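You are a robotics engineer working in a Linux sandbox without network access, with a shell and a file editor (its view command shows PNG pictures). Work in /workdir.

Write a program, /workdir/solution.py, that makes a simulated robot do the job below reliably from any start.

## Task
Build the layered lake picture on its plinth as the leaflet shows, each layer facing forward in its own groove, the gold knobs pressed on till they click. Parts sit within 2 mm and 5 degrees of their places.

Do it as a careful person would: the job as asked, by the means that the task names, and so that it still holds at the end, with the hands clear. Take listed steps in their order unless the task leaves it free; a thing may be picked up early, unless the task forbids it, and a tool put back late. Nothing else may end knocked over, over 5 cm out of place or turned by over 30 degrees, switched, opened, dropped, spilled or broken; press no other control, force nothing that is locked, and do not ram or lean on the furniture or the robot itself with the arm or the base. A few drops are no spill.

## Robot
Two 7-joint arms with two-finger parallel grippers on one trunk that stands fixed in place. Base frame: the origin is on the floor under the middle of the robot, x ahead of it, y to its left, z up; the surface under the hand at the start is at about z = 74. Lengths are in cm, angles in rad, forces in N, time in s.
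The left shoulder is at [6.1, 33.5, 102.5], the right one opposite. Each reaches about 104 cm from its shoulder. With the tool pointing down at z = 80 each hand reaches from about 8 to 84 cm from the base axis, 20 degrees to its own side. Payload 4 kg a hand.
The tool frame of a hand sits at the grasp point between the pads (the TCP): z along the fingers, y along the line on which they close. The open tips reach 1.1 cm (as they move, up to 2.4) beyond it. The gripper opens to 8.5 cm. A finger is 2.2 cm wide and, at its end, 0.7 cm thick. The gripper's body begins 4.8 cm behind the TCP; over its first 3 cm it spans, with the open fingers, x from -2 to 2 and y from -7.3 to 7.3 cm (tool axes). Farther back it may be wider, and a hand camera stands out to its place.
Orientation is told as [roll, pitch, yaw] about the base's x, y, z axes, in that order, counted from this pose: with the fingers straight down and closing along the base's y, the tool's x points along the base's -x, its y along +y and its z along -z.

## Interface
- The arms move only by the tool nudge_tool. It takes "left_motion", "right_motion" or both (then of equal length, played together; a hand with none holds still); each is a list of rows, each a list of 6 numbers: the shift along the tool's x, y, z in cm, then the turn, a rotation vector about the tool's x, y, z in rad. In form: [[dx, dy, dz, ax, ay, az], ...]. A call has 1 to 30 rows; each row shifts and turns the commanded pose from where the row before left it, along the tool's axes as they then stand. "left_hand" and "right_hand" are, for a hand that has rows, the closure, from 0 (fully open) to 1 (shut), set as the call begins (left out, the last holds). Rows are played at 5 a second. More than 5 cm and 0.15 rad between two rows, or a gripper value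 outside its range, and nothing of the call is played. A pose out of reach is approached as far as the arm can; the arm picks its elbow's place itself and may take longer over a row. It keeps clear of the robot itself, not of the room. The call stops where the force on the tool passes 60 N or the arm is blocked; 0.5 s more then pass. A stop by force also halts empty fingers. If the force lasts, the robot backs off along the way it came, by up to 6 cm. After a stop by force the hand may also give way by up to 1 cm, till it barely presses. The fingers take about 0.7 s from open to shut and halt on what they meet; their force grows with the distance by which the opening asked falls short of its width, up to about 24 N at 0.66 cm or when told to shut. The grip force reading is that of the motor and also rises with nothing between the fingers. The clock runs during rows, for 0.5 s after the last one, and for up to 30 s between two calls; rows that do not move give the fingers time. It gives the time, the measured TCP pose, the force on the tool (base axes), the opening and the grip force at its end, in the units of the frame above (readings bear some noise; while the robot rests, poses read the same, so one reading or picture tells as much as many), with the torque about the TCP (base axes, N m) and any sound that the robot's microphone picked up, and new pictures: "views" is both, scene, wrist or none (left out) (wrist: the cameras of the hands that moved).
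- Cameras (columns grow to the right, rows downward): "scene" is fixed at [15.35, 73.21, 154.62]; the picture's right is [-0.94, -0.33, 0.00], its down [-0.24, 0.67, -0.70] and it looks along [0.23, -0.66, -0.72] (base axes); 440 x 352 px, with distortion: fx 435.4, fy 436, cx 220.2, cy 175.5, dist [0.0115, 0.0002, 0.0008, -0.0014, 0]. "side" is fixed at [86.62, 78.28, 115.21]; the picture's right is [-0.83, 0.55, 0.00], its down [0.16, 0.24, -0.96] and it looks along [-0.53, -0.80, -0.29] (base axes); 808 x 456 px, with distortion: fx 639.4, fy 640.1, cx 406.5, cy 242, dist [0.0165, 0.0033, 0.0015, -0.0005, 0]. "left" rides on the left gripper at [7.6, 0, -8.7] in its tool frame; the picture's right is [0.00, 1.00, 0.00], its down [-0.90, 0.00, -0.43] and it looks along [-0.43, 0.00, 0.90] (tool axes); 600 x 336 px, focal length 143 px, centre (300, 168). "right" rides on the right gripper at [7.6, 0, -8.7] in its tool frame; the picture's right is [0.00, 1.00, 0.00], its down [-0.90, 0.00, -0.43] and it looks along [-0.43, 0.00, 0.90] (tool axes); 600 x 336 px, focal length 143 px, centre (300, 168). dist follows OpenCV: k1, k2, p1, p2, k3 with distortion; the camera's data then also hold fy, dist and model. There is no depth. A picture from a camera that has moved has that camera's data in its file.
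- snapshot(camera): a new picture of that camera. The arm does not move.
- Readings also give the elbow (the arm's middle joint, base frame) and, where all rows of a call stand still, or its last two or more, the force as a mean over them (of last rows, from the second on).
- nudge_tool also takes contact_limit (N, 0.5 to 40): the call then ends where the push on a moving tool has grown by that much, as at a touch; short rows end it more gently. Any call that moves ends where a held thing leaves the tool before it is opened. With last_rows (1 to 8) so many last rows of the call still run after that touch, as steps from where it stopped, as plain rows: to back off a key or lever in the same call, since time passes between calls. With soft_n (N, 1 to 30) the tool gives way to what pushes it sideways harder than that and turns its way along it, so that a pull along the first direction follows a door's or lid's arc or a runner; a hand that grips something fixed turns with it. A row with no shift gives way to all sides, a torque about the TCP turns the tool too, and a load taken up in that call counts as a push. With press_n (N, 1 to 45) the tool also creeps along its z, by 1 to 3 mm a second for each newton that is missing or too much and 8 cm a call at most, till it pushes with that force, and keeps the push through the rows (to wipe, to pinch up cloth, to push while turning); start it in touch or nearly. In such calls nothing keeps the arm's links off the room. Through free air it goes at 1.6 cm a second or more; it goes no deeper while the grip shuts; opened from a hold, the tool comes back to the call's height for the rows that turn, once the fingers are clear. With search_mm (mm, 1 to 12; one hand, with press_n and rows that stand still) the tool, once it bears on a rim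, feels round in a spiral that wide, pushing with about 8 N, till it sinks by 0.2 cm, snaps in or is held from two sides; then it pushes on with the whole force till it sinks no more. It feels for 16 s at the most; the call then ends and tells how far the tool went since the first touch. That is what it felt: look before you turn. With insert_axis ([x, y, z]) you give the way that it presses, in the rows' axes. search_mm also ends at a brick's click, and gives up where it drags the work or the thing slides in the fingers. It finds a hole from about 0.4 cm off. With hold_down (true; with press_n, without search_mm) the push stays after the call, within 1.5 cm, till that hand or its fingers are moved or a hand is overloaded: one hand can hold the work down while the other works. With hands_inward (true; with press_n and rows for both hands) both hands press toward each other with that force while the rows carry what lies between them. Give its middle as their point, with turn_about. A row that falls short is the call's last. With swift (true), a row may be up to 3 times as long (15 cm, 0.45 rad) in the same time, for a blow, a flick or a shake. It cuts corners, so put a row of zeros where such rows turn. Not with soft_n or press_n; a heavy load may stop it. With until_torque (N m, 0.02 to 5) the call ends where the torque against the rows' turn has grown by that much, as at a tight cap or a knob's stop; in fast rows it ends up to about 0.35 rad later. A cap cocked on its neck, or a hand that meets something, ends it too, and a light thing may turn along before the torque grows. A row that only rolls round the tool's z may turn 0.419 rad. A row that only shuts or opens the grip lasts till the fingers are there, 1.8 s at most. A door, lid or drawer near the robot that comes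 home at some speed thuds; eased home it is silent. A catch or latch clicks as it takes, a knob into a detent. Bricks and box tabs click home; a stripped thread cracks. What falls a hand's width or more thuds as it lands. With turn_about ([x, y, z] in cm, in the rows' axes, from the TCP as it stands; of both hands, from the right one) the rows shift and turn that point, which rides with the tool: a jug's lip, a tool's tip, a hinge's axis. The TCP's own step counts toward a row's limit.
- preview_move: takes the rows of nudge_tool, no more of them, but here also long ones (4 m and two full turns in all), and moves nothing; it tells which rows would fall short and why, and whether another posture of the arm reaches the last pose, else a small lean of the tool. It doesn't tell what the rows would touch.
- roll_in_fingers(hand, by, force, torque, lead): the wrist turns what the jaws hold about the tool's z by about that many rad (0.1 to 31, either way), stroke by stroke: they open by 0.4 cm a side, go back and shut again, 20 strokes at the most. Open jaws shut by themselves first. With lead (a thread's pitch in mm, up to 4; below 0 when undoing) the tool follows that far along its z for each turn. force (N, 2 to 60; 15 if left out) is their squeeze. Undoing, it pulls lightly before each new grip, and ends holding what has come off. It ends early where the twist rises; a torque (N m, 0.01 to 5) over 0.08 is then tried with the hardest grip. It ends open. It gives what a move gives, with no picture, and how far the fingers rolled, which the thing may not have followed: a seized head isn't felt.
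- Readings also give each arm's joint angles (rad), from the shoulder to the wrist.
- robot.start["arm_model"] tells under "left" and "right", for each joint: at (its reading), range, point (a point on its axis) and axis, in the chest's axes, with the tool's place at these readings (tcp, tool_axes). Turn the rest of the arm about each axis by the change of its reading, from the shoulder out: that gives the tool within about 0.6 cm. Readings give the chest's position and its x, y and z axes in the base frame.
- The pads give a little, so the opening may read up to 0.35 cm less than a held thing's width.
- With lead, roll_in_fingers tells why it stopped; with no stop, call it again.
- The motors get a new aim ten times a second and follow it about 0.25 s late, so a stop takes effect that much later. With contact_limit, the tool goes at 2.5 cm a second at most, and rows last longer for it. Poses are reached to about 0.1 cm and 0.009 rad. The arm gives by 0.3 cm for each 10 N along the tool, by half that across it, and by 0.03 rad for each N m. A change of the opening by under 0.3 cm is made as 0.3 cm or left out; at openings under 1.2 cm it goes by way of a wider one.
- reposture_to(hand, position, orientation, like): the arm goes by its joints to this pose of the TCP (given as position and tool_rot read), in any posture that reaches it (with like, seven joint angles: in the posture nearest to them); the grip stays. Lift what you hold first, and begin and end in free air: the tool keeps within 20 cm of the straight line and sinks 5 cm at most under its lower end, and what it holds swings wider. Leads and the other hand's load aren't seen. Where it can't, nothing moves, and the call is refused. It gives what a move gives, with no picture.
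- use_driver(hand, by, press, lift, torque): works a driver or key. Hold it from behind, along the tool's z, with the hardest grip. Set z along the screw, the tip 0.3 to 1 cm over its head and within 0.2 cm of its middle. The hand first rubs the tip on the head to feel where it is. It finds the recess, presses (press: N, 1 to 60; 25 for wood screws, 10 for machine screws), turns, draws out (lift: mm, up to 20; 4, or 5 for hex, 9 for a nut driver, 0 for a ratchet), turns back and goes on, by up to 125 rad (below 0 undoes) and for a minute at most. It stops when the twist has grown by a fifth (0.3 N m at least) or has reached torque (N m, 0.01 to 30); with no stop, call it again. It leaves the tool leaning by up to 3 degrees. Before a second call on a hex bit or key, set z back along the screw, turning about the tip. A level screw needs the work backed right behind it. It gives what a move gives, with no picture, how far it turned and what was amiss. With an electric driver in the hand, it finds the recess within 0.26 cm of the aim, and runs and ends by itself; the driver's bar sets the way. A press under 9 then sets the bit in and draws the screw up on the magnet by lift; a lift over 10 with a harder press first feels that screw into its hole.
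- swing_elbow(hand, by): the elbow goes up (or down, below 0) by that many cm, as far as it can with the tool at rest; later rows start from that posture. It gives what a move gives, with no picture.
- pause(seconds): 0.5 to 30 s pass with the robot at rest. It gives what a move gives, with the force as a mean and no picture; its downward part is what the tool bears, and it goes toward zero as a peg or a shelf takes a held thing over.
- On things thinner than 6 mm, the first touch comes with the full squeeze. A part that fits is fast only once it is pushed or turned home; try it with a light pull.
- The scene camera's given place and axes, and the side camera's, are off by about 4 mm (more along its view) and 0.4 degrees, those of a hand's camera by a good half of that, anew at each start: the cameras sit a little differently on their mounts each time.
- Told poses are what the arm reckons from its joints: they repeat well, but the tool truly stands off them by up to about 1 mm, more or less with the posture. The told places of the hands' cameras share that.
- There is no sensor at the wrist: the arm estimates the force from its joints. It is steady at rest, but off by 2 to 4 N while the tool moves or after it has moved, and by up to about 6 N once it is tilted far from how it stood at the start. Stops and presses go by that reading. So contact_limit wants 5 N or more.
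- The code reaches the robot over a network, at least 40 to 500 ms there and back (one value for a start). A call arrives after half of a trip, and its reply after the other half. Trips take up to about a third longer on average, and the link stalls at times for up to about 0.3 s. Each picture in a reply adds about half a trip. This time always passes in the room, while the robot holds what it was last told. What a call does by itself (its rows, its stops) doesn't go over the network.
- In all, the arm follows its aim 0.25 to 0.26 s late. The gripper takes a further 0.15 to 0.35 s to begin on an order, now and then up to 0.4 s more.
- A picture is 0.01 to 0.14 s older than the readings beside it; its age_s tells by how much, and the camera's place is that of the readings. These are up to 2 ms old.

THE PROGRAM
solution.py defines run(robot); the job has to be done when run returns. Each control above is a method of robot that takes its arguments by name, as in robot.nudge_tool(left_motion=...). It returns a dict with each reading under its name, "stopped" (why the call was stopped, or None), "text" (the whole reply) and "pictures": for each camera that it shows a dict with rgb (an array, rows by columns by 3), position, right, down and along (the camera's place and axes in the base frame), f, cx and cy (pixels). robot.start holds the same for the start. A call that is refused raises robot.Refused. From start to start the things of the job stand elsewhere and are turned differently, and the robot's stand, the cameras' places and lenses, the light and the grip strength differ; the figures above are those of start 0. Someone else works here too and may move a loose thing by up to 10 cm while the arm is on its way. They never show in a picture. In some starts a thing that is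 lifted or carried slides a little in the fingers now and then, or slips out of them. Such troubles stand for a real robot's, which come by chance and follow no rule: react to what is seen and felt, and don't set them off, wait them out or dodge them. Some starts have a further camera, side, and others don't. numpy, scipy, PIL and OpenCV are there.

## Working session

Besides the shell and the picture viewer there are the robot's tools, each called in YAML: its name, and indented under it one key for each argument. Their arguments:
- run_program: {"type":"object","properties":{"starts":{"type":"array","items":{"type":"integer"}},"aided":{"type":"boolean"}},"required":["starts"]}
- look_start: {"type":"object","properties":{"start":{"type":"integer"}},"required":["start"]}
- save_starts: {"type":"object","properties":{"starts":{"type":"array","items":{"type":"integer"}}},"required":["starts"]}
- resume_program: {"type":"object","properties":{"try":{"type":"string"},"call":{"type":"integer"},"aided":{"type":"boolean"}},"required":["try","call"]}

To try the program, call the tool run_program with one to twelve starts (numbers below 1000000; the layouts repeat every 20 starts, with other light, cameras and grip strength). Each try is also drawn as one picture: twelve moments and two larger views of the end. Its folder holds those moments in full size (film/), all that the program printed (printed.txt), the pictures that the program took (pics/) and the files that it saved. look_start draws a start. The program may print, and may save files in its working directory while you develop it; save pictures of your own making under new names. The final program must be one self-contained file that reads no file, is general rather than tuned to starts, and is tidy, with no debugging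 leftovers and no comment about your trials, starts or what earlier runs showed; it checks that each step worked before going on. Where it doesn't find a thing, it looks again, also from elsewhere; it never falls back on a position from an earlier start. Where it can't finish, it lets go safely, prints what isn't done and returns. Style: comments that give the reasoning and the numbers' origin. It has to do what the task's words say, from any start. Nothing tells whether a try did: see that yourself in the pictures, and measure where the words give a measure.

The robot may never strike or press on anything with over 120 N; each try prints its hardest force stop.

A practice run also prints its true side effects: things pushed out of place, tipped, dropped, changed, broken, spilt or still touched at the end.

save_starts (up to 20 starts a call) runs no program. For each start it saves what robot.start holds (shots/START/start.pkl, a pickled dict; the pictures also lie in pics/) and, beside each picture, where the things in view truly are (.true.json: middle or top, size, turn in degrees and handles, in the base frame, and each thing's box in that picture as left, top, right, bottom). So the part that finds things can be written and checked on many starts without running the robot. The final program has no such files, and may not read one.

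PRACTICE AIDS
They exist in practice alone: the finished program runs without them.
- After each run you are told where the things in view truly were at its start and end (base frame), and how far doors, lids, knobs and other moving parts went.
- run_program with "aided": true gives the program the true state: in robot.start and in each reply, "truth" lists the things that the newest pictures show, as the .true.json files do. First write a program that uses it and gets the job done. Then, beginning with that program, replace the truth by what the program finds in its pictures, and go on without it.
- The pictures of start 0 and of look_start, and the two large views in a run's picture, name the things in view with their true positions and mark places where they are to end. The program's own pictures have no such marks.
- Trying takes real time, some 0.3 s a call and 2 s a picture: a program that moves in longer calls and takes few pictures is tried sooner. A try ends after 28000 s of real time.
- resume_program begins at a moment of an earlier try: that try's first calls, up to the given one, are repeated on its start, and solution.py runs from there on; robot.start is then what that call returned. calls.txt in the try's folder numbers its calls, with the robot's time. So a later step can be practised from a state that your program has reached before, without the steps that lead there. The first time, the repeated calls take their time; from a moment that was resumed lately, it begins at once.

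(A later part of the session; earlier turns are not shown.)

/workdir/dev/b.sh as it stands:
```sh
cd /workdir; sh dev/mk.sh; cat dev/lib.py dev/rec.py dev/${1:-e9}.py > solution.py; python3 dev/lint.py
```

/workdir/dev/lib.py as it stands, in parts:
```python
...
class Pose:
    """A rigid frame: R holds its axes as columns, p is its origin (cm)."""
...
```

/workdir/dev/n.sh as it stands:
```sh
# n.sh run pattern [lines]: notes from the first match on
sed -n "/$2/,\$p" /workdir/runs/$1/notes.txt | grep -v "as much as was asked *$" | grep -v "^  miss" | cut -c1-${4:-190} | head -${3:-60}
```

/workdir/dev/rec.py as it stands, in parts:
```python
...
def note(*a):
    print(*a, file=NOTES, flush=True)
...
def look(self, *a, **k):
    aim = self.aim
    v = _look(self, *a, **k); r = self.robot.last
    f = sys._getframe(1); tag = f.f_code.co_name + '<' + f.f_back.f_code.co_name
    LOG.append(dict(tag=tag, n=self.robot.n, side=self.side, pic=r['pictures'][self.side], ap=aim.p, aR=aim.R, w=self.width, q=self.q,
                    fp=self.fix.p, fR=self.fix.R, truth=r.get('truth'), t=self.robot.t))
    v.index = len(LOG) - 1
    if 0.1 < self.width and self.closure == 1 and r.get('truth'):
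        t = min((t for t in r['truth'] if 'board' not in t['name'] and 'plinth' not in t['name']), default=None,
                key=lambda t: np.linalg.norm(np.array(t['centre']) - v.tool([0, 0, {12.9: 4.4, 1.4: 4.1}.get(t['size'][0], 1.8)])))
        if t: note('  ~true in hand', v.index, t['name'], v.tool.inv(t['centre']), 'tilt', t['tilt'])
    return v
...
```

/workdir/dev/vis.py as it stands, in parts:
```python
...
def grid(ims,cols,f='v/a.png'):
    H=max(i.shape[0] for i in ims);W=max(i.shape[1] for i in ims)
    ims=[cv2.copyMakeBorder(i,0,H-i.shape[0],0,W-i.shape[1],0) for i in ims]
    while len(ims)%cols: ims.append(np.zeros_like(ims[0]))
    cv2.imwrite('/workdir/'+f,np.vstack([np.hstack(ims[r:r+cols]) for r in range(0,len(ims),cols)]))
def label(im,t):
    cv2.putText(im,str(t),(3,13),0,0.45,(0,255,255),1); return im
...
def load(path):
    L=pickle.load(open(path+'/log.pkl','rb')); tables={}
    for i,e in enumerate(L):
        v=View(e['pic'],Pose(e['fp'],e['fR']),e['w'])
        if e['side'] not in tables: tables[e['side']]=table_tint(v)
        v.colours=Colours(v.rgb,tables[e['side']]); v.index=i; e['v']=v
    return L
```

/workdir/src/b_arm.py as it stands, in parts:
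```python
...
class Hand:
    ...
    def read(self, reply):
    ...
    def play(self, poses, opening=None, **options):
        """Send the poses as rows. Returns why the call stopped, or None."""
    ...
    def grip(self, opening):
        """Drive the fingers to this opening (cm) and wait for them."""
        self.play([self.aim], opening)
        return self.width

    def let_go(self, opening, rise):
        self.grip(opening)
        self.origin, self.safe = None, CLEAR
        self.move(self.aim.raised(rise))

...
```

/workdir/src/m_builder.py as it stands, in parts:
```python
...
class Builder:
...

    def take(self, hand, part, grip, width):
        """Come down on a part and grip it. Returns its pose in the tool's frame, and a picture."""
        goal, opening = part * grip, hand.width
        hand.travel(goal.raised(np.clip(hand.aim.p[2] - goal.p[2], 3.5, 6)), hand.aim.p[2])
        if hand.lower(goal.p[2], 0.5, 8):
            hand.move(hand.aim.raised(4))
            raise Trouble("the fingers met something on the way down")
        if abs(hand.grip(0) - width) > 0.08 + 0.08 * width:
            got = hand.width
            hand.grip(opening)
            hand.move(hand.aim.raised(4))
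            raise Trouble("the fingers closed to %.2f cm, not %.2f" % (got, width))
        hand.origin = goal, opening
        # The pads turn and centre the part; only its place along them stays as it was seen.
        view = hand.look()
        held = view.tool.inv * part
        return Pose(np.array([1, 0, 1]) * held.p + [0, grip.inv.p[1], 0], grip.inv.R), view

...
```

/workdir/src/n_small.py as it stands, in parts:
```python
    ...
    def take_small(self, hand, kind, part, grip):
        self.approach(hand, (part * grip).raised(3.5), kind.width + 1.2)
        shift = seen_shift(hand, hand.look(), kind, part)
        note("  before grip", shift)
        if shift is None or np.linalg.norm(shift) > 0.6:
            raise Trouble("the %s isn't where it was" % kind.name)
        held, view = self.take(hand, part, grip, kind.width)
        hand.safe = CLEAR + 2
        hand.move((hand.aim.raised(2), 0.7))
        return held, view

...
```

```bash
cd /workdir; python3 - <<'E'
import re
p='src/b_arm.py'; s=open(p).read()
s=s.replace('''    def let_go(self, opening, rise):''','''    def pinch(self, width):
        """Close on a frail thing in the least steps there are (0.3 cm, about 12 N) till it is held."""
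        for opening in np.arange(width + 0.24, width - 1.1, -0.31):
            self.play([self.aim] * 3, opening)
            if self.reply[self.side + "_gripper_force"] > 11:
                break
        return self.width

    def let_go(self, opening, rise):''')
open(p,'w').write(s)
p='src/m_builder.py'; s=open(p).read()
s=s.replace("def take(self, hand, part, grip, width):","def take(self, hand, part, grip, width, frail=False):")
s=s.replace('''        if abs(hand.grip(0) - width) > 0.08 + 0.08 * width:
            got = hand.width
''','''        got = hand.pinch(width) if frail else hand.grip(0)
        note("  gripped %.2f %.0f N" % (got, hand.reply[hand.side + "_gripper_force"]))
        if abs(got - width) > 0.08 + 0.08 * width:
''')
open(p,'w').write(s)
p='src/n_small.py'; s=open(p).read()
s=s.replace("self.take(hand, part, grip, kind.width)","self.take(hand, part, grip, kind.width, frail=kind is not Knob)")
open(p,'w').write(s)
p='dev/rec.py'; s=open(p).read()
s=s.replace("self.closure == 1 and","self.origin and")
open(p,'w').write(s)
E
sh dev/n.sh 017_start18 "== set_knob" 70 210
```

```text
== set_knob (-1,) right 206 t360
  small gold knob 59 [ 48.44 -27.86  75.75] [0. 0. 1.] cost 0.81 lead 0.51
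  way False [ 42.7 -26.4  74.8] lean 0 pick 0 put 0 False [0.   0.   1.62]
  before grip [ 0.03  0.   -0.01]
  ~true in hand 61 gold knob [-0.02 -0.08  1.41] tilt 0
   #222 t382 nudge r {} [ 40.2  -13.28  94.66] F [-0.8 -1.8 -1.7] w 0.0 heard: thud | stopped in row 9 (right hand): the held thing left the tool 
!! set_knob the part slipped out of the right hand 222 
== set_knob (-1,) right 224 t384
  small gold knob 66 [ 42.64 -14.71  75.09] [0.97 0.26 0.  ] cost 0.57 lead 0.22
  small gold knob 69 [ 42.61 -14.69  75.  ] [0.97 0.26 0.  ] cost 0.43 lead 0.36
!! set_knob the gold knob can't be gripped as it lies 238 
== set_knob (-1,) left 241 t412
  small gold knob 74 [ 42.57 -14.53  75.11] [0.97 0.26 0.  ] cost 0.49 lead 0.21
  small gold knob 77 [ 42.55 -14.52  75.04] [0.95 0.31 0.  ] cost 0.39 lead 0.30
!! set_knob the gold knob can't be gripped as it lies 255 
== set_knob (-1,) right 258 t443
  small gold knob 82 [ 42.64 -14.7   75.16] [0.97 0.26 0.  ] cost 0.68 lead 0.24
  small gold knob 85 [ 42.62 -14.68  75.04] [0.95 0.31 0.  ] cost 0.50 lead 0.34
!! set_knob the gold knob can't be gripped as it lies 272 
== set_knob (-1,) right 274 t471
   before swing [-0.27  0.79 -1.02  1.47  0.69  1.27  1.27]
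   #275 t473 swing r {'hand': 'right', 'by': 30} [ 54.29 -18.91  92.65] F [ 0.2 -1.4 -1.3] w 7.09 right hand out of reach, approached as far as the arm can: row 1 [ 0.2   0.57 -0.12  1.49  0.07  1.09  1.76]
  small gold knob 90 [ 42.65 -14.71  75.17] [0.97 0.26 0.  ] cost 0.66 lead 0.26
  small gold knob 93 [ 42.63 -14.68  75.05] [0.95 0.31 0.  ] cost 0.50 lead 0.33
!! set_knob the gold knob can't be gripped as it lies 289 
```

```bash
cd /workdir; cat dev/t36.py; cat dev/res.py; cat > dev/t41.py <<'E'
exec(open('/workdir/dev/vis.py').read())
L=load('runs/017_start18')
print([ (t['name'],t['centre'],t['yaw']) for t in L[63]['truth'] if 'layer' not in t['name'] or 'board' in t['name']])
grid([label(np.ascontiguousarray(L[i]['v'].rgb[:,:,::-1].astype(np.uint8)),i) for i in (63,65,67,69)],2)
E
python3 dev/t41.py
```

```text
# offline test of the detour planner
exec(open('dev/vis.py').read())
D=pickle.load(open('dev/small.pkl','rb')); Ls={}
class R: pass
for n,(s,ids,t) in enumerate(D):
    if len(sys.argv)>1 and str(n) not in sys.argv[1:]: continue
    if s not in Ls: Ls[s]=load(f'runs/012_start{s}')
    L=Ls[s]; T={}
    for e in L:
        for u in e['truth'] or []: T[u['name']]=u
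    r=R(); r.start=pickle.load(open(f'shots/{s%20}/start.pkl','rb')); b=Builder(r)
    P = lambda n, z: flat(*T[n]['centre'][:2], z, np.radians(T[n]['yaw']))
    b.plinth, b.board, b.rack_board = P('picture plinth', 76.4), P('picture frame board', 74.8) * flat(0,0,0,np.pi/2), P('picture layer board', 74.8) * flat(0,0,0,np.pi/2)
    b.leaflet_x=b.board.p[0]+16
    b.overview=[e['v'] for e in L if 'look_down' in e['tag'] and e['side']=='right'][-1]
    V=[L[i]['v'] for i in ids]; table=(tint(V[0].rgb)-V[0].colours.tint)[0,0]
    kind=Knob if t['name'][0]=='g' else PinkRose if n in (0,4,7,11,15,19) else GreenRose
    c=np.r_[t['centre'][:2],75.7]
    O=[Outline(v,c,kind,table) for v in V if v.shows(c[None],grow=0.6)[0]]
    pose,cost,lead=pose_small(O,kind,c); gap=LEVELS-lowest(pose,kind); gap=gap[np.abs(gap).argmin()]; pose=pose.raised(gap*(-.2<gap<.45))
    for o in O: o.note_ground(pose,kind)
    seat=Pose([6.95,1.4,10.5]) if kind is Knob else Pose([4 if kind is GreenRose else -4,-3.5,-0.55])
    goal=b.plinth*seat; hand=b.right
    t0=time.time()
    def onward(part, outlines):
        lying = kind is Knob and tilt_of(part) > 20
        return b.plan_carry(hand, kind, part, outlines, [b.resting(kind, spot, 0, 0) if lying else goal]), lying
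    spot=b.free_spot(hand,pose.p); way,detour=onward(pose,O); info=''
    for tilt in kind.rests:
        if way is None:
            rests = [b.resting(kind, spot, tilt, heading) for heading in range(0, 360 if tilt else 1, 45)]
            good = [rest for rest in rests if onward(rest, [])[0]]
            way, detour = b.plan_carry(hand, kind, pose, O, good or rests), True
            info+=' rest%d good%d'%(tilt,len(good))
    dt=time.time()-t0
    if way is None: print(n,s,kind.name,t['centre'],t['tilt'],pose.R[:,2],spot,info,'NONE %.1fs'%dt); continue
    pick,put,grip=way; ln=lambda p:round(np.degrees(np.arccos(-p.R[2,2])))
    print(n,s,kind.name,t['centre'],t['tilt'],'%.1fs'%dt,detour,spot,info,'lean',ln(grip)*np.sign(-grip.R[2,0]),'mid',grip.inv([0,0,np.mean(kind.flank)])-[0,0,finger_reach(kind.width)],'pick',ln(pick*grip),round(np.degrees((pick*grip).yaw)),'put',ln(put*grip),round(np.degrees((b.plinth.inv*put*grip).yaw)))

def restore(robot, run):
    """dev: the builder's state after the top plate of an earlier try"""
    L = pickle.load(open('/workdir/runs/%s/log.pkl' % run, 'rb'))
    b = Builder(robot); T = {}
    for e in L:
        h = getattr(b, e['side']); h.fix = Pose(e['fp'], e['fR'])
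        if h.table is None: h.table = table_tint(View(e['pic'], Pose(), e['w']))
        for t in e['truth'] or []: T[t['name']] = t
    P = lambda n, z: flat(*T[n]['centre'][:2], z, np.radians(T[n]['yaw']))
    b.plinth, b.board, b.rack_board = P('picture plinth', 76.4), P('picture frame board', 74.8) * flat(0,0,0,np.pi/2), P('picture layer board', 74.8) * flat(0,0,0,np.pi/2)
    b.leaflet_x = b.board.p[0] + 16; b.calibrated = {b.left, b.right}; b.parked = {b.left}
    for s in (-1, 1): b.built.append((flat(s * SLOT[0], SLOT[1], 0, np.pi * (s > 0)), *SIDE_BOX))
    for k in range(7): b.built.append((Pose([0, SLOT[1] + GROOVE_PITCH * (3 - k), 0]), *LAYER_BOX))
    seat = Pose([0, SLOT[1], PANEL[2] + PLATE[2]]); b.built.append((seat, *PLATE_BOX)); b.marks = [(seat, fitted_plate_edges)]
    b.right.closure = 1 - b.right.width / 8.5
    b.track_plinth(b.right.look())
    return b
[('picture plinth', [48.6, -1.1, 75.2], 13.0), ('grooved frame side', [54.7, 1.8, 81.5], -167.0), ('grooved frame side', [41.7, -1.3, 81.5], 13.0), ('window mount', [48.8, -2.1, 81.2], 14.0), ('open top plate', [48.3, 0.3, 86.5], 14.0), ('pegged paper rose', [47.2, -12.1, 75.3], -15.0), ('pegged paper rose', [35.8, -35.2, 76.1], 11.0), ('gold knob', [34.1, -26.8, 75.0], -112.0), ('gold knob', [42.6, -14.6, 74.9], -73.0), ('picture frame board', [49.0, -28.5, 75.2], -90.0)]
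```

View /workdir/v/a.png

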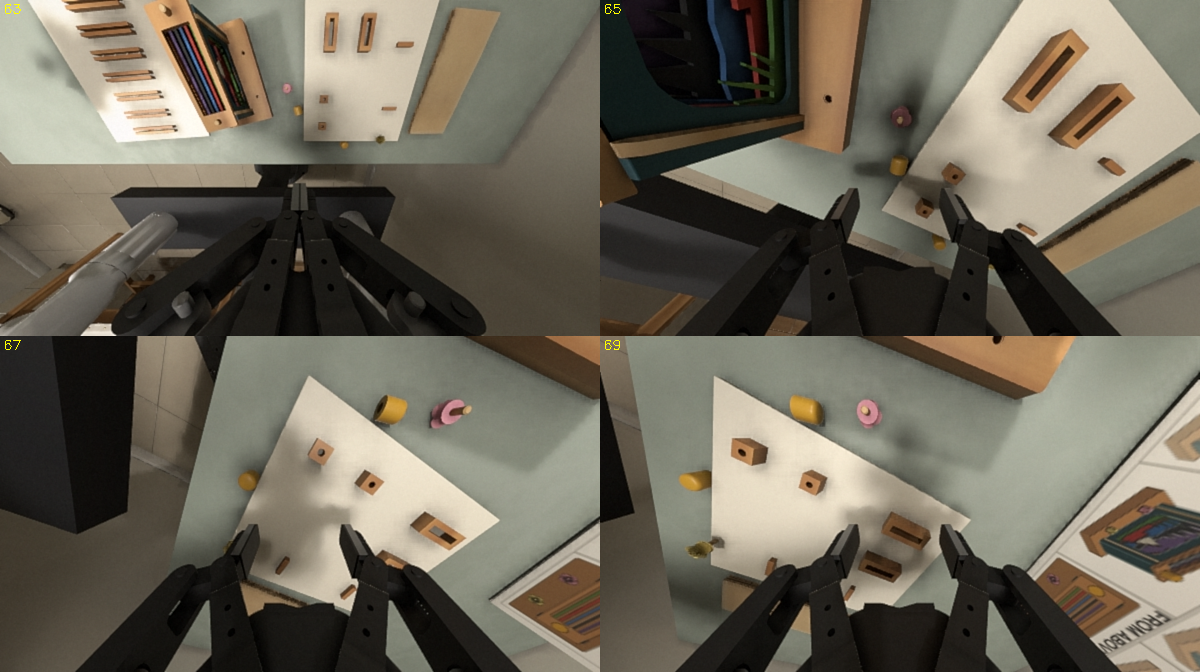

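```bash
cd /workdir; for s in 2 13; do echo "=== $s"; sh dev/n.sh 017_start$s "== set_knob" 200 150 | grep -v "before grip\|~true\|  plinth\|  plate\|in hand\|before swing\|  rim\|  top\|  front" | head -48; done
```

```text
=== 2
== set_knob (-1,) right 210 t373
  small gold knob 60 [36.21 -9.52 75.21] [-0.05  1.    0.  ] cost 0.84 lead 0.15
  small gold knob 63 [36.22 -9.55 75.03] [0. 1. 0.] cost 0.58 lead 0.31
  way True [ 43.9 -22.2  74.8] lean 105 pick 15 put 15 True [0.   0.   1.92]
  small gold knob 68 [ 43.87 -22.17  75.72] [0.1  0.99 0.  ] cost 0.49 lead 0.45
  way True [ 43.9 -22.2  74.8] lean 90 pick 0 put 0 False [0.   0.   1.62]
  small gold knob 73 [ 43.9  -22.05  75.75] [-0.05  1.    0.  ] cost 0.60 lead 0.35
  way True [ 43.9 -22.2  74.8] lean 90 pick 0 put 0 False [0.   0.   1.62]
  small gold knob 78 [ 43.87 -22.23  75.78] [-0.05  1.    0.  ] cost 0.63 lead 0.31
  way True [ 43.9 -22.2  74.8] lean 90 pick 0 put 0 False [0.   0.   1.62]
  small gold knob 83 [ 43.99 -22.2   75.78] [-0.1   0.99  0.  ] cost 0.69 lead 0.31
!! set_knob the gold knob can't be gripped as it lies 293 
== set_knob (-1,) right 295 t512
  small gold knob 88 [ 43.96 -22.21  75.72] [0.05 1.   0.  ] cost 0.43 lead 0.43
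  way True [ 44.8 -29.1  74.8] lean 90 pick 0 put 0 False [0.   0.   1.62]
  small gold knob 93 [ 44.87 -29.09  75.77] [-0.05  1.    0.  ] cost 0.58 lead 0.35
  way True [ 44.8 -30.   74.8] lean 45 pick 45 put 45 True [0.   0.   2.37]
   #323 t560 swing r {'hand': 'right', 'by': 30} [ 44.79 -27.64  80.89] F [-0.8  0.9 -0.2] w 3.08 right hand out of reach, approached as far as the ar
  small gold knob 98 [ 44.79 -30.07  75.78] [0. 0. 1.] cost 0.93 lead 0.52
  way False [ 44.8 -30.   74.8] lean 0 pick 0 put 0 False [0.   0.   1.62]
  fed [0. 0. 0.] [-0.06 -0.05  0.19] 0.84 0.83
   #358 t619 nudge r {'press_n': 16, 'insert_axis': [-0.004999979166692708, 0.0, 0.9999875000260415]} [33.73 -1.77 91.29] F [ 0.6  0.  14.4] w 0.0 hea
  pressed True [0.01 0.1  1.91]
== set_knob (1,) right 359 t620
  small gold knob 104 [ 27.6  -25.27  75.27] [-0.89  0.45  0.  ] cost 1.19 lead 0.11
   #366 t630 swing r {'hand': 'right', 'by': 30} [ 39.86 -22.99  81.9 ] F [-0.3 -0.5  0.2] w 6.99 right hand out of reach, approached as far as the ar
  small gold knob 107 [ 27.49 -25.37  74.98] [-0.98  0.21  0.  ] cost 0.52 lead 0.35
  way True [ 44.8 -29.1  74.8] lean 97 pick 8 put 8 True [0.   0.   1.77]
   #374 t649 swing r {'hand': 'right', 'by': 30} [ 25.45 -13.12  81.46] F [ 1.7 -0.1 -0.7] w 6.99 right hand out of reach, approached as far as the ar
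  small gold knob 112 [ 45.06 -28.74  75.73] [-0.71  0.71  0.  ] cost 0.91 lead 0.24
  small gold knob 115 [ 45.12 -28.72  75.7 ] [-0.71  0.71  0.  ] cost 0.75 lead 0.29
  way True [ 44.8 -29.1  74.8] lean 45 pick 45 put 45 False [-0.    0.    2.37]
  small gold knob 120 [ 44.87 -29.13  75.97] [0. 0. 1.] cost 1.11 lead 0.34
  way False [ 44.8 -29.1  74.8] lean 0 pick 0 put 0 False [0.   0.   1.62]
  fed [0. 0. 0.] [0.04 0.01 0.2 ] 0.74 0.74
   #434 t746 nudge r {'press_n': 16, 'insert_axis': [0.0, -0.0019999986666669333, 0.9999980000006666]} [42.47  9.34 91.3 ] F [-1.3 -3.7 15.8] w 0.0 he
  pressed True [0.25 0.18 1.9 ]
== set_rose (<class '<run_path>.GreenRose'>, 1) right 435 t746
  small green rose 126 [ 40.23 -18.24  75.87] [-0. -1.  0.] cost -0.14 lead 2.44
  way False [ 44.8 -29.1  74.8] lean 45 pick 45 put 45 True [0.   0.   2.21]
   #446 t763 nudge r {'right_hand': 1.0} [ 40.2  -20.65  77.39] F [-0.5 -1.8 -0.1] w 1.89 heard: crack 
!! set_rose the fingers closed to 1.89 cm, not 2.20 448 
== set_rose (<class '<run_path>.GreenRose'>, 1) right 450 t767
   #453 t774 swing r {'hand': 'right', 'by': 30} [ 29.94 -10.51 103.36] F [-1.4 -3.1  1.1] w 3.45 right hand out of reach, approached as far as the ar
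  small green rose 132 [ 40.24 -18.17  76.03] [-0. -1.  0.] cost 1.26 lead 1.49
  way False [ 43.9 -23.7  74.8] lean 45 pick 45 put 45 True [0.   0.   2.21]
   #460 t783 swing r {'hand': 'right', 'by': 30} [ 28.54 -14.53  81.87] F [ 1.6 -0.1  0.9] w 7.05 right hand out of reach, approached as far as the ar
   #462 t797 repos r {'hand': 'right'} [ 40.24 -20.51  96.64] F [ 1.7 -2.   0.2] w 3.45  [-0.27  0.35 -0.01  2.06 -0.84  1.16  2.36]
=== 13
== set_knob (-1,) right 215 t363
  small gold knob 62 [ 31.46 -16.42  75.83] [0. 0. 1.] cost 0.84 lead 0.66
  way False [ 40.  -14.4  74.8] lean 0 pick 0 put 0 False [0.   0.   1.62]
  fed [0. 0. 0.] [-0.05  0.04  0.2 ] 0.79 0.79
   #244 t410 nudge r {'press_n': 22, 'insert_axis': [4.336808689942018e-19, 0.008999878500492072, 0.9999595002733742]} [37.96 12.98 91.31] F [-3.2 -3.
  pressed True [0.06 0.08 1.85]
== set_knob (1,) right 245 t411
  not gold knob [23.14 -6.21 75.7 ] 1 False
  not gold knob [ 41.19 -19.75  75.7 ] 3 -0.039374992
  small gold knob 75 [ 19.88 -11.72  75.  ] [-0.26 -0.97  0.  ] cost 0.37 lead 0.17
  small gold knob 78 [ 19.84 -11.74  74.99] [-0.21 -0.98  0.  ] cost 0.49 lead 0.27
!! set_knob the gold knob can't be gripped as it lies 271 
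   #273 t450 nudge r {} [29.6  -3.73 82.25] F [ 0.3  1.9 -0.5] w 7.07 right hand out of reach, approached as far as the arm can: row 1 (row 1: the arm
== set_knob (1,) right 275 t453
   #276 t454 swing r {'hand': 'right', 'by': 30} [29.61 -3.74 82.24] F [ 0.3  1.8 -0.5] w 7.07 right hand out of reach, approached as far as the arm c
   #277 t455 nudge r {} [29.61 -3.74 82.24] F [ 0.3  1.8 -0.6] w 7.07 right hand out of reach, approached as far as the arm can: row 1 (row 1: the arm
   #278 t462 repos r {'hand': 'right'} [ 30.12  -4.83 103.4 ] F [1.  0.7 0.2] w 7.07  [ 0.86  0.17 -0.01  1.71  0.01  1.26 -0.87]
  small gold knob 83 [ 19.87 -11.71  75.  ] [-0.26 -0.97  0.  ] cost 0.31 lead 0.22
  small gold knob 86 [ 19.91 -11.73  74.95] [-0.26 -0.97  0.  ] cost 0.54 lead 0.28
!! set_knob the gold knob can't be gripped as it lies 293 
   #296 t490 swing r {'hand': 'right', 'by': 30} [29.44 -3.72 92.67] F [ 0.8  0.2 -0.1] w 7.07 right hand out of reach, approached as far as the arm c
== set_knob (1,) left 297 t496
  small gold knob 91 [ 20.09 -11.71  75.15] [-0.31 -0.95  0.  ] cost 0.61 lead 0.10
  small gold knob 94 [ 20.08 -11.74  75.05] [-0.26 -0.97  0.  ] cost 0.65 lead 0.12
  way True [ 34.  -16.8  74.8] lean 90 pick 0 put 0 False [0.   0.   1.62]
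   #323 t541 swing l {'hand': 'left', 'by': 30} [ 33.96 -16.72  81.4 ] F [ 1.2 -0.4 -0.9] w 2.77 left hand out of reach, approached as far as the arm 
  small gold knob 99 [ 33.89 -16.78  75.76] [-0.67 -0.74  0.  ] cost 0.39 lead 0.40
  way True [ 34.  -16.8  74.8] lean 45 pick 45 put 45 True [0.   0.   2.37]
   #330 t556 nudge l {'left_hand': 0.6352941176470588} [ 30.5  -18.11  82.09] F [ 2.1 -0.8 -1.6] w 3.11 left hand out of reach, approached as far as t
!! set_knob the left hand fell short of its aim 332 
== set_knob (1,) right 335 t566
  small gold knob 104 [ 33.72 -16.74  75.76] [-0.71 -0.71  0.  ] cost 0.23 lead 0.44
  way True [ 40.3 -14.1  74.8] lean 90 pick 0 put 0 True [0.   0.   1.62]
  small gold knob 109 [ 40.43 -14.18  75.86] [ 0.05 -1.    0.  ] cost 0.75 lead 0.23
  small gold knob 112 [ 40.48 -14.15  75.81] [-0.05 -1.    0.  ] cost 0.68 lead 0.26
  way True [ 40.3 -14.1  74.8] lean 45 pick 45 put 45 False [-0.    0.    2.37]
  small gold knob 117 [ 40.29 -13.98  75.87] [0. 0. 1.] cost 0.68 lead 0.53
  way False [ 40.3 -14.1  74.8] lean 0 pick 0 put 0 False [0.   0.   1.62]
  fed [0. 0. 0.] [ 0.   -0.    0.28] 0.72 0.80
   #403 t682 nudge r {'press_n': 16, 'insert_axis': [0.0019999986666669333, 0.0019999946666709335, 0.9999960000053334]} [50.69  6.92 91.39] F [-1.2 -2
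  pressed True [0.1  0.03 1.97]
== set_rose (<class '<run_path>.GreenRose'>, 1) right 404 t683
  small green rose 123 [ 41.02 -19.15  76.02] [0. 0. 1.] cost 0.99 lead 1.72
  way False [ 40.3 -14.1  74.8] lean 22 pick 22 put 23 False [0.   0.   1.61]
  fed [0. 0. 0.] [ 0.02 -0.02  0.58] 0.72 0.70
  rose top 0.11
== set_rose (<class '<run_path>.PinkRose'>, -1) right 431 t726
  small pink rose 130 [ 24.54 -17.83  74.96] [-0.87 -0.14  0.47] cost 0.64 lead 1.51
```

```bash
cd /workdir; for s in 24 10; do echo "=== $s"; sh dev/n.sh 017_start$s "== set_knob" 200 150 | grep -v "before grip\|~true\|  plinth\|  plate\|in hand\|before swing\|  rim\|  top\|  front" | head -44; done
```

```text
=== 24
== set_knob (-1,) right 215 t426
  small gold knob 58 [ 29.03 -10.8   75.12] [0. 0. 1.] cost 0.78 lead 0.55
  way False [ 40.3 -33.6  74.8] lean 0 pick 0 put 0 False [0.   0.   1.62]
  fed [ 0.17 -0.1   0.  ] [-0.   -0.25  0.11] 0.95 0.86
   #261 t505 nudge r {'press_n': 16, 'insert_axis': [-0.003999989333341867, -0.002999971500070024, 0.9999875000500413]} [ 44.97 -10.15  91.26] F [-1.4
  pressed True [ 0.13 -0.3   1.87]
== set_knob (1,) right 262 t506
  not gold knob [ 26.43 -30.78  75.7 ] 0 False
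  not gold knob [ 40.14 -23.62  75.7 ] 3 -0.03824021
!! set_knob no loose gold knob is to be seen 278 
== set_knob (1,) right 280 t533
  not gold knob [ 26.39 -30.82  75.7 ] 0 False
  not gold knob [ 40.11 -23.63  75.7 ] 3 -0.037294433
!! set_knob no loose gold knob is to be seen 296 
== set_knob (1,) left 299 t564
  small gold knob 83 [ 26.49 -30.85  75.75] [0. 0. 1.] cost 0.74 lead 0.61
  way False [43.3 46.8 74. ] lean 0 pick 0 put 0 False [0.   0.   1.62]
  fed [0. 0. 0.] [-0.    0.03  0.19] 0.85 0.84
   #327 t615 nudge l {'press_n': 16, 'insert_axis': [-2.168404344971009e-19, -0.0019999986666669333, 0.9999980000006665]} [38.26  2.21 91.34] F [-3.3 
  pressed True [ 0.04 -0.04  1.88]
== set_rose (<class '<run_path>.GreenRose'>, 1) right 329 t621
  small green rose 89 [ 40.1  -23.41  75.96] [0. 0. 1.] cost 1.18 lead 1.47
  way False [ 40.3 -33.6  74.8] lean 22 pick 23 put 23 False [0.   0.   1.61]
!! set_rose out of the right hand's reach 342 
== set_rose (<class '<run_path>.GreenRose'>, 1) right 349 t656
   #350 t658 swing r {'hand': 'right', 'by': 30} [ 39.9  -24.14  92.64] F [ 0.1  0.5 -0.6] w 3.38 right hand out of reach, approached as far as the ar
  small green rose 96 [ 40.11 -23.53  75.83] [0. 0. 1.] cost 1.26 lead 1.25
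  way False [ 43.3 -35.4  74.8] lean 22 pick 23 put 23 False [0.   0.   1.61]
   #361 t678 swing r {'hand': 'right', 'by': 30} [ 39.92 -24.17  81.77] F [ 0.6 -0.4 -0.3] w 3.38 right hand out of reach, approached as far as the ar
   #373 t707 nudge r {'press_n': 9, 'insert_axis': [-0.38203747163308743, -0.003696577477307589, 0.9241394405516692], 'search_mm': 4} [44.69  2.13 79.
  search [ 0.33 -0.03  0.42] 0.82 0.64
  rose top -0.00
== set_rose (<class '<run_path>.PinkRose'>, -1) right 380 t718
  small pink rose 102 [ 30.46 -19.4   76.79] [-0.48 -0.74  0.47] cost 2.03 lead 0.04
  small pink rose 104 [ 30.08 -19.85  76.41] [0. 0. 1.] cost 1.71 lead 0.19
  way False [ 43.3 -35.4  74.8] lean 22 pick 22 put 23 False [0.4  0.   2.06]
   #391 t741 swing r {'hand': 'right', 'by': 30} [ 30.24 -18.8   82.34] F [ 1.3 -0.6  0.1] w 3.35 right hand out of reach, approached as far as the ar
  fed [0. 0. 0.] [ 0.05 -0.    0.53] 0.76 0.69
  rose top 0.01
=== 10
== set_knob (-1,) right 206 t334
  small gold knob 59 [ 40.63 -16.1   75.87] [0. 0. 1.] cost 0.85 lead 0.48
  way False [ 39.1 -27.3  74.8] lean 15 pick 15 put 15 True [0.   0.   1.92]
  fed [0. 0. 0.] [ 0.03 -0.09  0.22] 0.80 0.82
   #234 t377 nudge r {'press_n': 16, 'insert_axis': [0.25708055189215506, 0.0048319297575731834, 0.9663778982849529]} [42.71 -6.9  91.48] F [-1.6 -2.8
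  pressed True [-0.15  0.61  1.84]
== set_knob (1,) right 235 t378
  not gold knob [ 26.99 -31.15  75.7 ] 0 False
  not gold knob [ 29.46 -23.16  75.7 ] 3 -0.03859657
   #242 t387 swing r {'hand': 'right', 'by': 30} [ 21.41 -13.59  81.92] F [-0.9 -1.8  0.1] w 7.04 right hand out of reach, approached as far as the ar
  not gold knob [ 45.91 -28.76  75.7 ] 0 False
!! set_knob no loose gold knob is to be seen 258 
== set_knob (1,) right 260 t409
  not gold knob [ 26.98 -31.19  75.7 ] 0 False
  not gold knob [ 29.18 -23.29  75.7 ] 3 -0.041194484
!! set_knob no loose gold knob is to be seen 276 
   #280 t438 repos r {'hand': 'right'} [ 42.06 -51.57 105.12] F [-0.2 -1.1 -0.5] w 7.04  [-0.46  0.24  0.02  1.57 -0.    1.34  0.48]
== set_knob (1,) left 281 t439
  small gold knob 87 [ 26.67 -31.11  75.8 ] [0. 0. 1.] cost 0.58 lead 0.72
  way False [ 34.  -27.6  74.8] lean 0 pick 0 put 0 False [0.   0.   1.62]
  fed [-0.11  0.    0.  ] [-0.03  0.07  0.14] 0.84 0.78
   #311 t489 nudge l {'press_n': 16, 'insert_axis': [0.004999979166692708, 0.0009999873333614664, 0.9999870000323332]} [28.73 -6.87 91.33] F [-1.9  1.
  pressed True [0.09 0.04 1.82]
== set_rose (<class '<run_path>.GreenRose'>, 1) right 313 t494
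  small green rose 93 [ 29.57 -22.91  75.91] [0. 0. 1.] cost 1.03 lead 1.74
  way False [ 40.3 -32.7  74.8] lean 38 pick 38 put 38 True [0.   0.   1.76]
   #321 t511 repos r {'hand': 'right'} [ 29.65 -23.99  96.64] F [ 0.2 -1.7 -1.1] w 3.43  [-0.35  0.16 -0.01  2.22 -0.61  1.19 -0.7 ]
   #335 t540 nudge r {'press_n': 9, 'insert_axis': [0.607571930212528, 0.0015885282603421702, 0.7942630711519886], 'search_mm': 4} [31.52 -0.76 79.  ]
  search [-0.1   0.35  0.5 ] 0.77 0.67
  rose top 0.07
== set_rose (<class '<run_path>.PinkRose'>, -1) right 342 t550
   #344 t555 repos r {'hand': 'right'} [ 28.75 -27.82  96.62] F [1.6 0.1 0.4] w 7.07  [ 0.17 -0.07 -0.05  2.21  0.    1.01  1.35]
  small pink rose 100 [ 36.81 -18.5   75.48] [0.44 0.76 0.47] cost 0.95 lead 1.27
  way True [ 38.8 -27.6  74.8] lean 68 pick 6 put 6 True [0.   0.   1.46]
  small pink rose 105 [ 38.48 -27.93  75.54] [0.66 0.59 0.47] cost 1.02 lead 1.31
  way False [ 40.3 -32.7  74.8] lean 38 pick 24 put 38 False [0.   0.   1.76]
  fed [0. 0. 0.] [0.04 0.05 0.62] 0.74 0.76
  rose top 0.11
```

```bash
cd /workdir; sh dev/n.sh 017_start24 "== set_rose" 14 230; cat > dev/t42.py <<'E'
exec(open('/workdir/dev/vis.py').read())
L=pickle.load(open('runs/017_start24/log.pkl','rb'))
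for i in range(88,100):
    e=L[i]; print(i,e['n'],e['tag'],e['ap'],e['aR'][:,2],np.degrees(Pose(e['ap'],e['aR']).yaw).round(),e['q'])
print([ (t['name'],t['centre'],t['yaw']) for t in L[93]['truth'] if 'plinth' in t['name']])
st=pickle.load(open('shots/4/start.pkl','rb')); print(np.array(st['arm_model']['right']['range']))
E
python3 dev/t42.py
```

```text
== set_rose (<class '<run_path>.GreenRose'>, 1) right 329 t621
  small green rose 89 [ 40.1  -23.41  75.96] [0. 0. 1.] cost 1.18 lead 1.47
  way False [ 40.3 -33.6  74.8] lean 22 pick 23 put 23 False [0.   0.   1.61]
  before grip [-0.07  0.09 -0.01]
  ~true in hand 91 pegged paper rose [-0.22  0.06  2.27] tilt 1
!! set_rose out of the right hand's reach 342 
  ~true in hand 92 pegged paper rose [-0.23  0.04  2.26] tilt 1
== set_rose (<class '<run_path>.GreenRose'>, 1) right 349 t656
   before swing [-0.96  0.48 -1.16  2.1   0.1   0.71  1.2 ]
   #350 t658 swing r {'hand': 'right', 'by': 30} [ 39.9  -24.14  92.64] F [ 0.1  0.5 -0.6] w 3.38 right hand out of reach, approached as far as the arm can: row 1 [-0.66  0.31 -0.69  2.1  -0.29  0.74  1.6 ]
  small green rose 96 [ 40.11 -23.53  75.83] [0. 0. 1.] cost 1.26 lead 1.25
  way False [ 43.3 -35.4  74.8] lean 22 pick 23 put 23 False [0.   0.   1.61]
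  before grip [-0.13  0.14 -0.02]
   before swing [-0.86  0.89 -1.18  2.23  0.93  0.54  0.48]
88 333 close_looks<inspect [ 39.73 -23.98  81.93] [-0. -0. -1.] 30.0 [ 0.12  0.48 -0.18  2.14  0.17  0.54  0.09]
89 335 close_looks<inspect [ 35.89 -35.38  81.99] [ 0. -0. -1.] 30.0 [-0.25  0.41 -0.21  2.29  0.19  0.45  0.41]
90 337 take_small<fetch_small [ 40.   -24.05  81.85] [ 0.07  0.38 -0.92] 80.0 [-0.68  0.67 -0.83  2.23  0.27  0.35  1.14]
91 341 take<take_small [ 39.99 -24.04  78.34] [ 0.07  0.38 -0.92] 80.0 [-0.6   0.74 -0.72  2.26  0.32  0.24  1.12]
92 343 attempt<build [ 39.99 -24.04  80.32] [ 0.07  0.38 -0.92] 80.0 [-0.65  0.7  -0.78  2.24  0.3   0.3   1.13]
93 352 look_down<locate [ 29.23 -16.13 103.45] [-0. -0. -1.] -0.0 [-0.27 -0.01 -0.87  1.9  -0.    1.24 -0.61]
94 354 close_looks<inspect [ 30.49 -15.71  81.94] [-0. -0. -1.] 0.0 [ 0.17  0.48 -0.57  2.28  0.52  0.52 -1.15]
95 356 close_looks<inspect [ 39.52 -23.73  81.99] [ 0.  0. -1.] 0.0 [-0.18  0.55 -0.59  2.14  0.54  0.6  -0.8 ]
96 358 close_looks<inspect [ 30.53 -31.71  81.97] [ 0.  0. -1.] 0.0 [-0.43  0.39 -0.59  2.45  0.56  0.41 -0.64]
97 360 take_small<fetch_small [ 40.01 -24.11  81.84] [ 0.07  0.38 -0.92] 80.0 [-0.86  0.89 -1.18  2.23  0.93  0.54  0.48]
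98 365 take<take_small [ 39.99 -24.12  78.34] [ 0.07  0.38 -0.92] 80.0 [-0.39  0.65 -0.4   2.27 -0.62  0.27  2.06]
99 368 hover<set_rose [47.5   3.93 82.08] [-0.36 -0.13 -0.92] -161.0 [ 0.48  1.15 -0.54  0.83  0.31  1.6   2.62]
[('picture plinth', [42.7, -3.2, 75.2], 119.0)]
[[-3.05  3.05]
 [-2.2   2.2 ]
 [-3.05  3.05]
 [ 0.03  2.53]
 [-3.05  3.05]
 [-2.04  2.04]
 [-3.05  3.05]]
```

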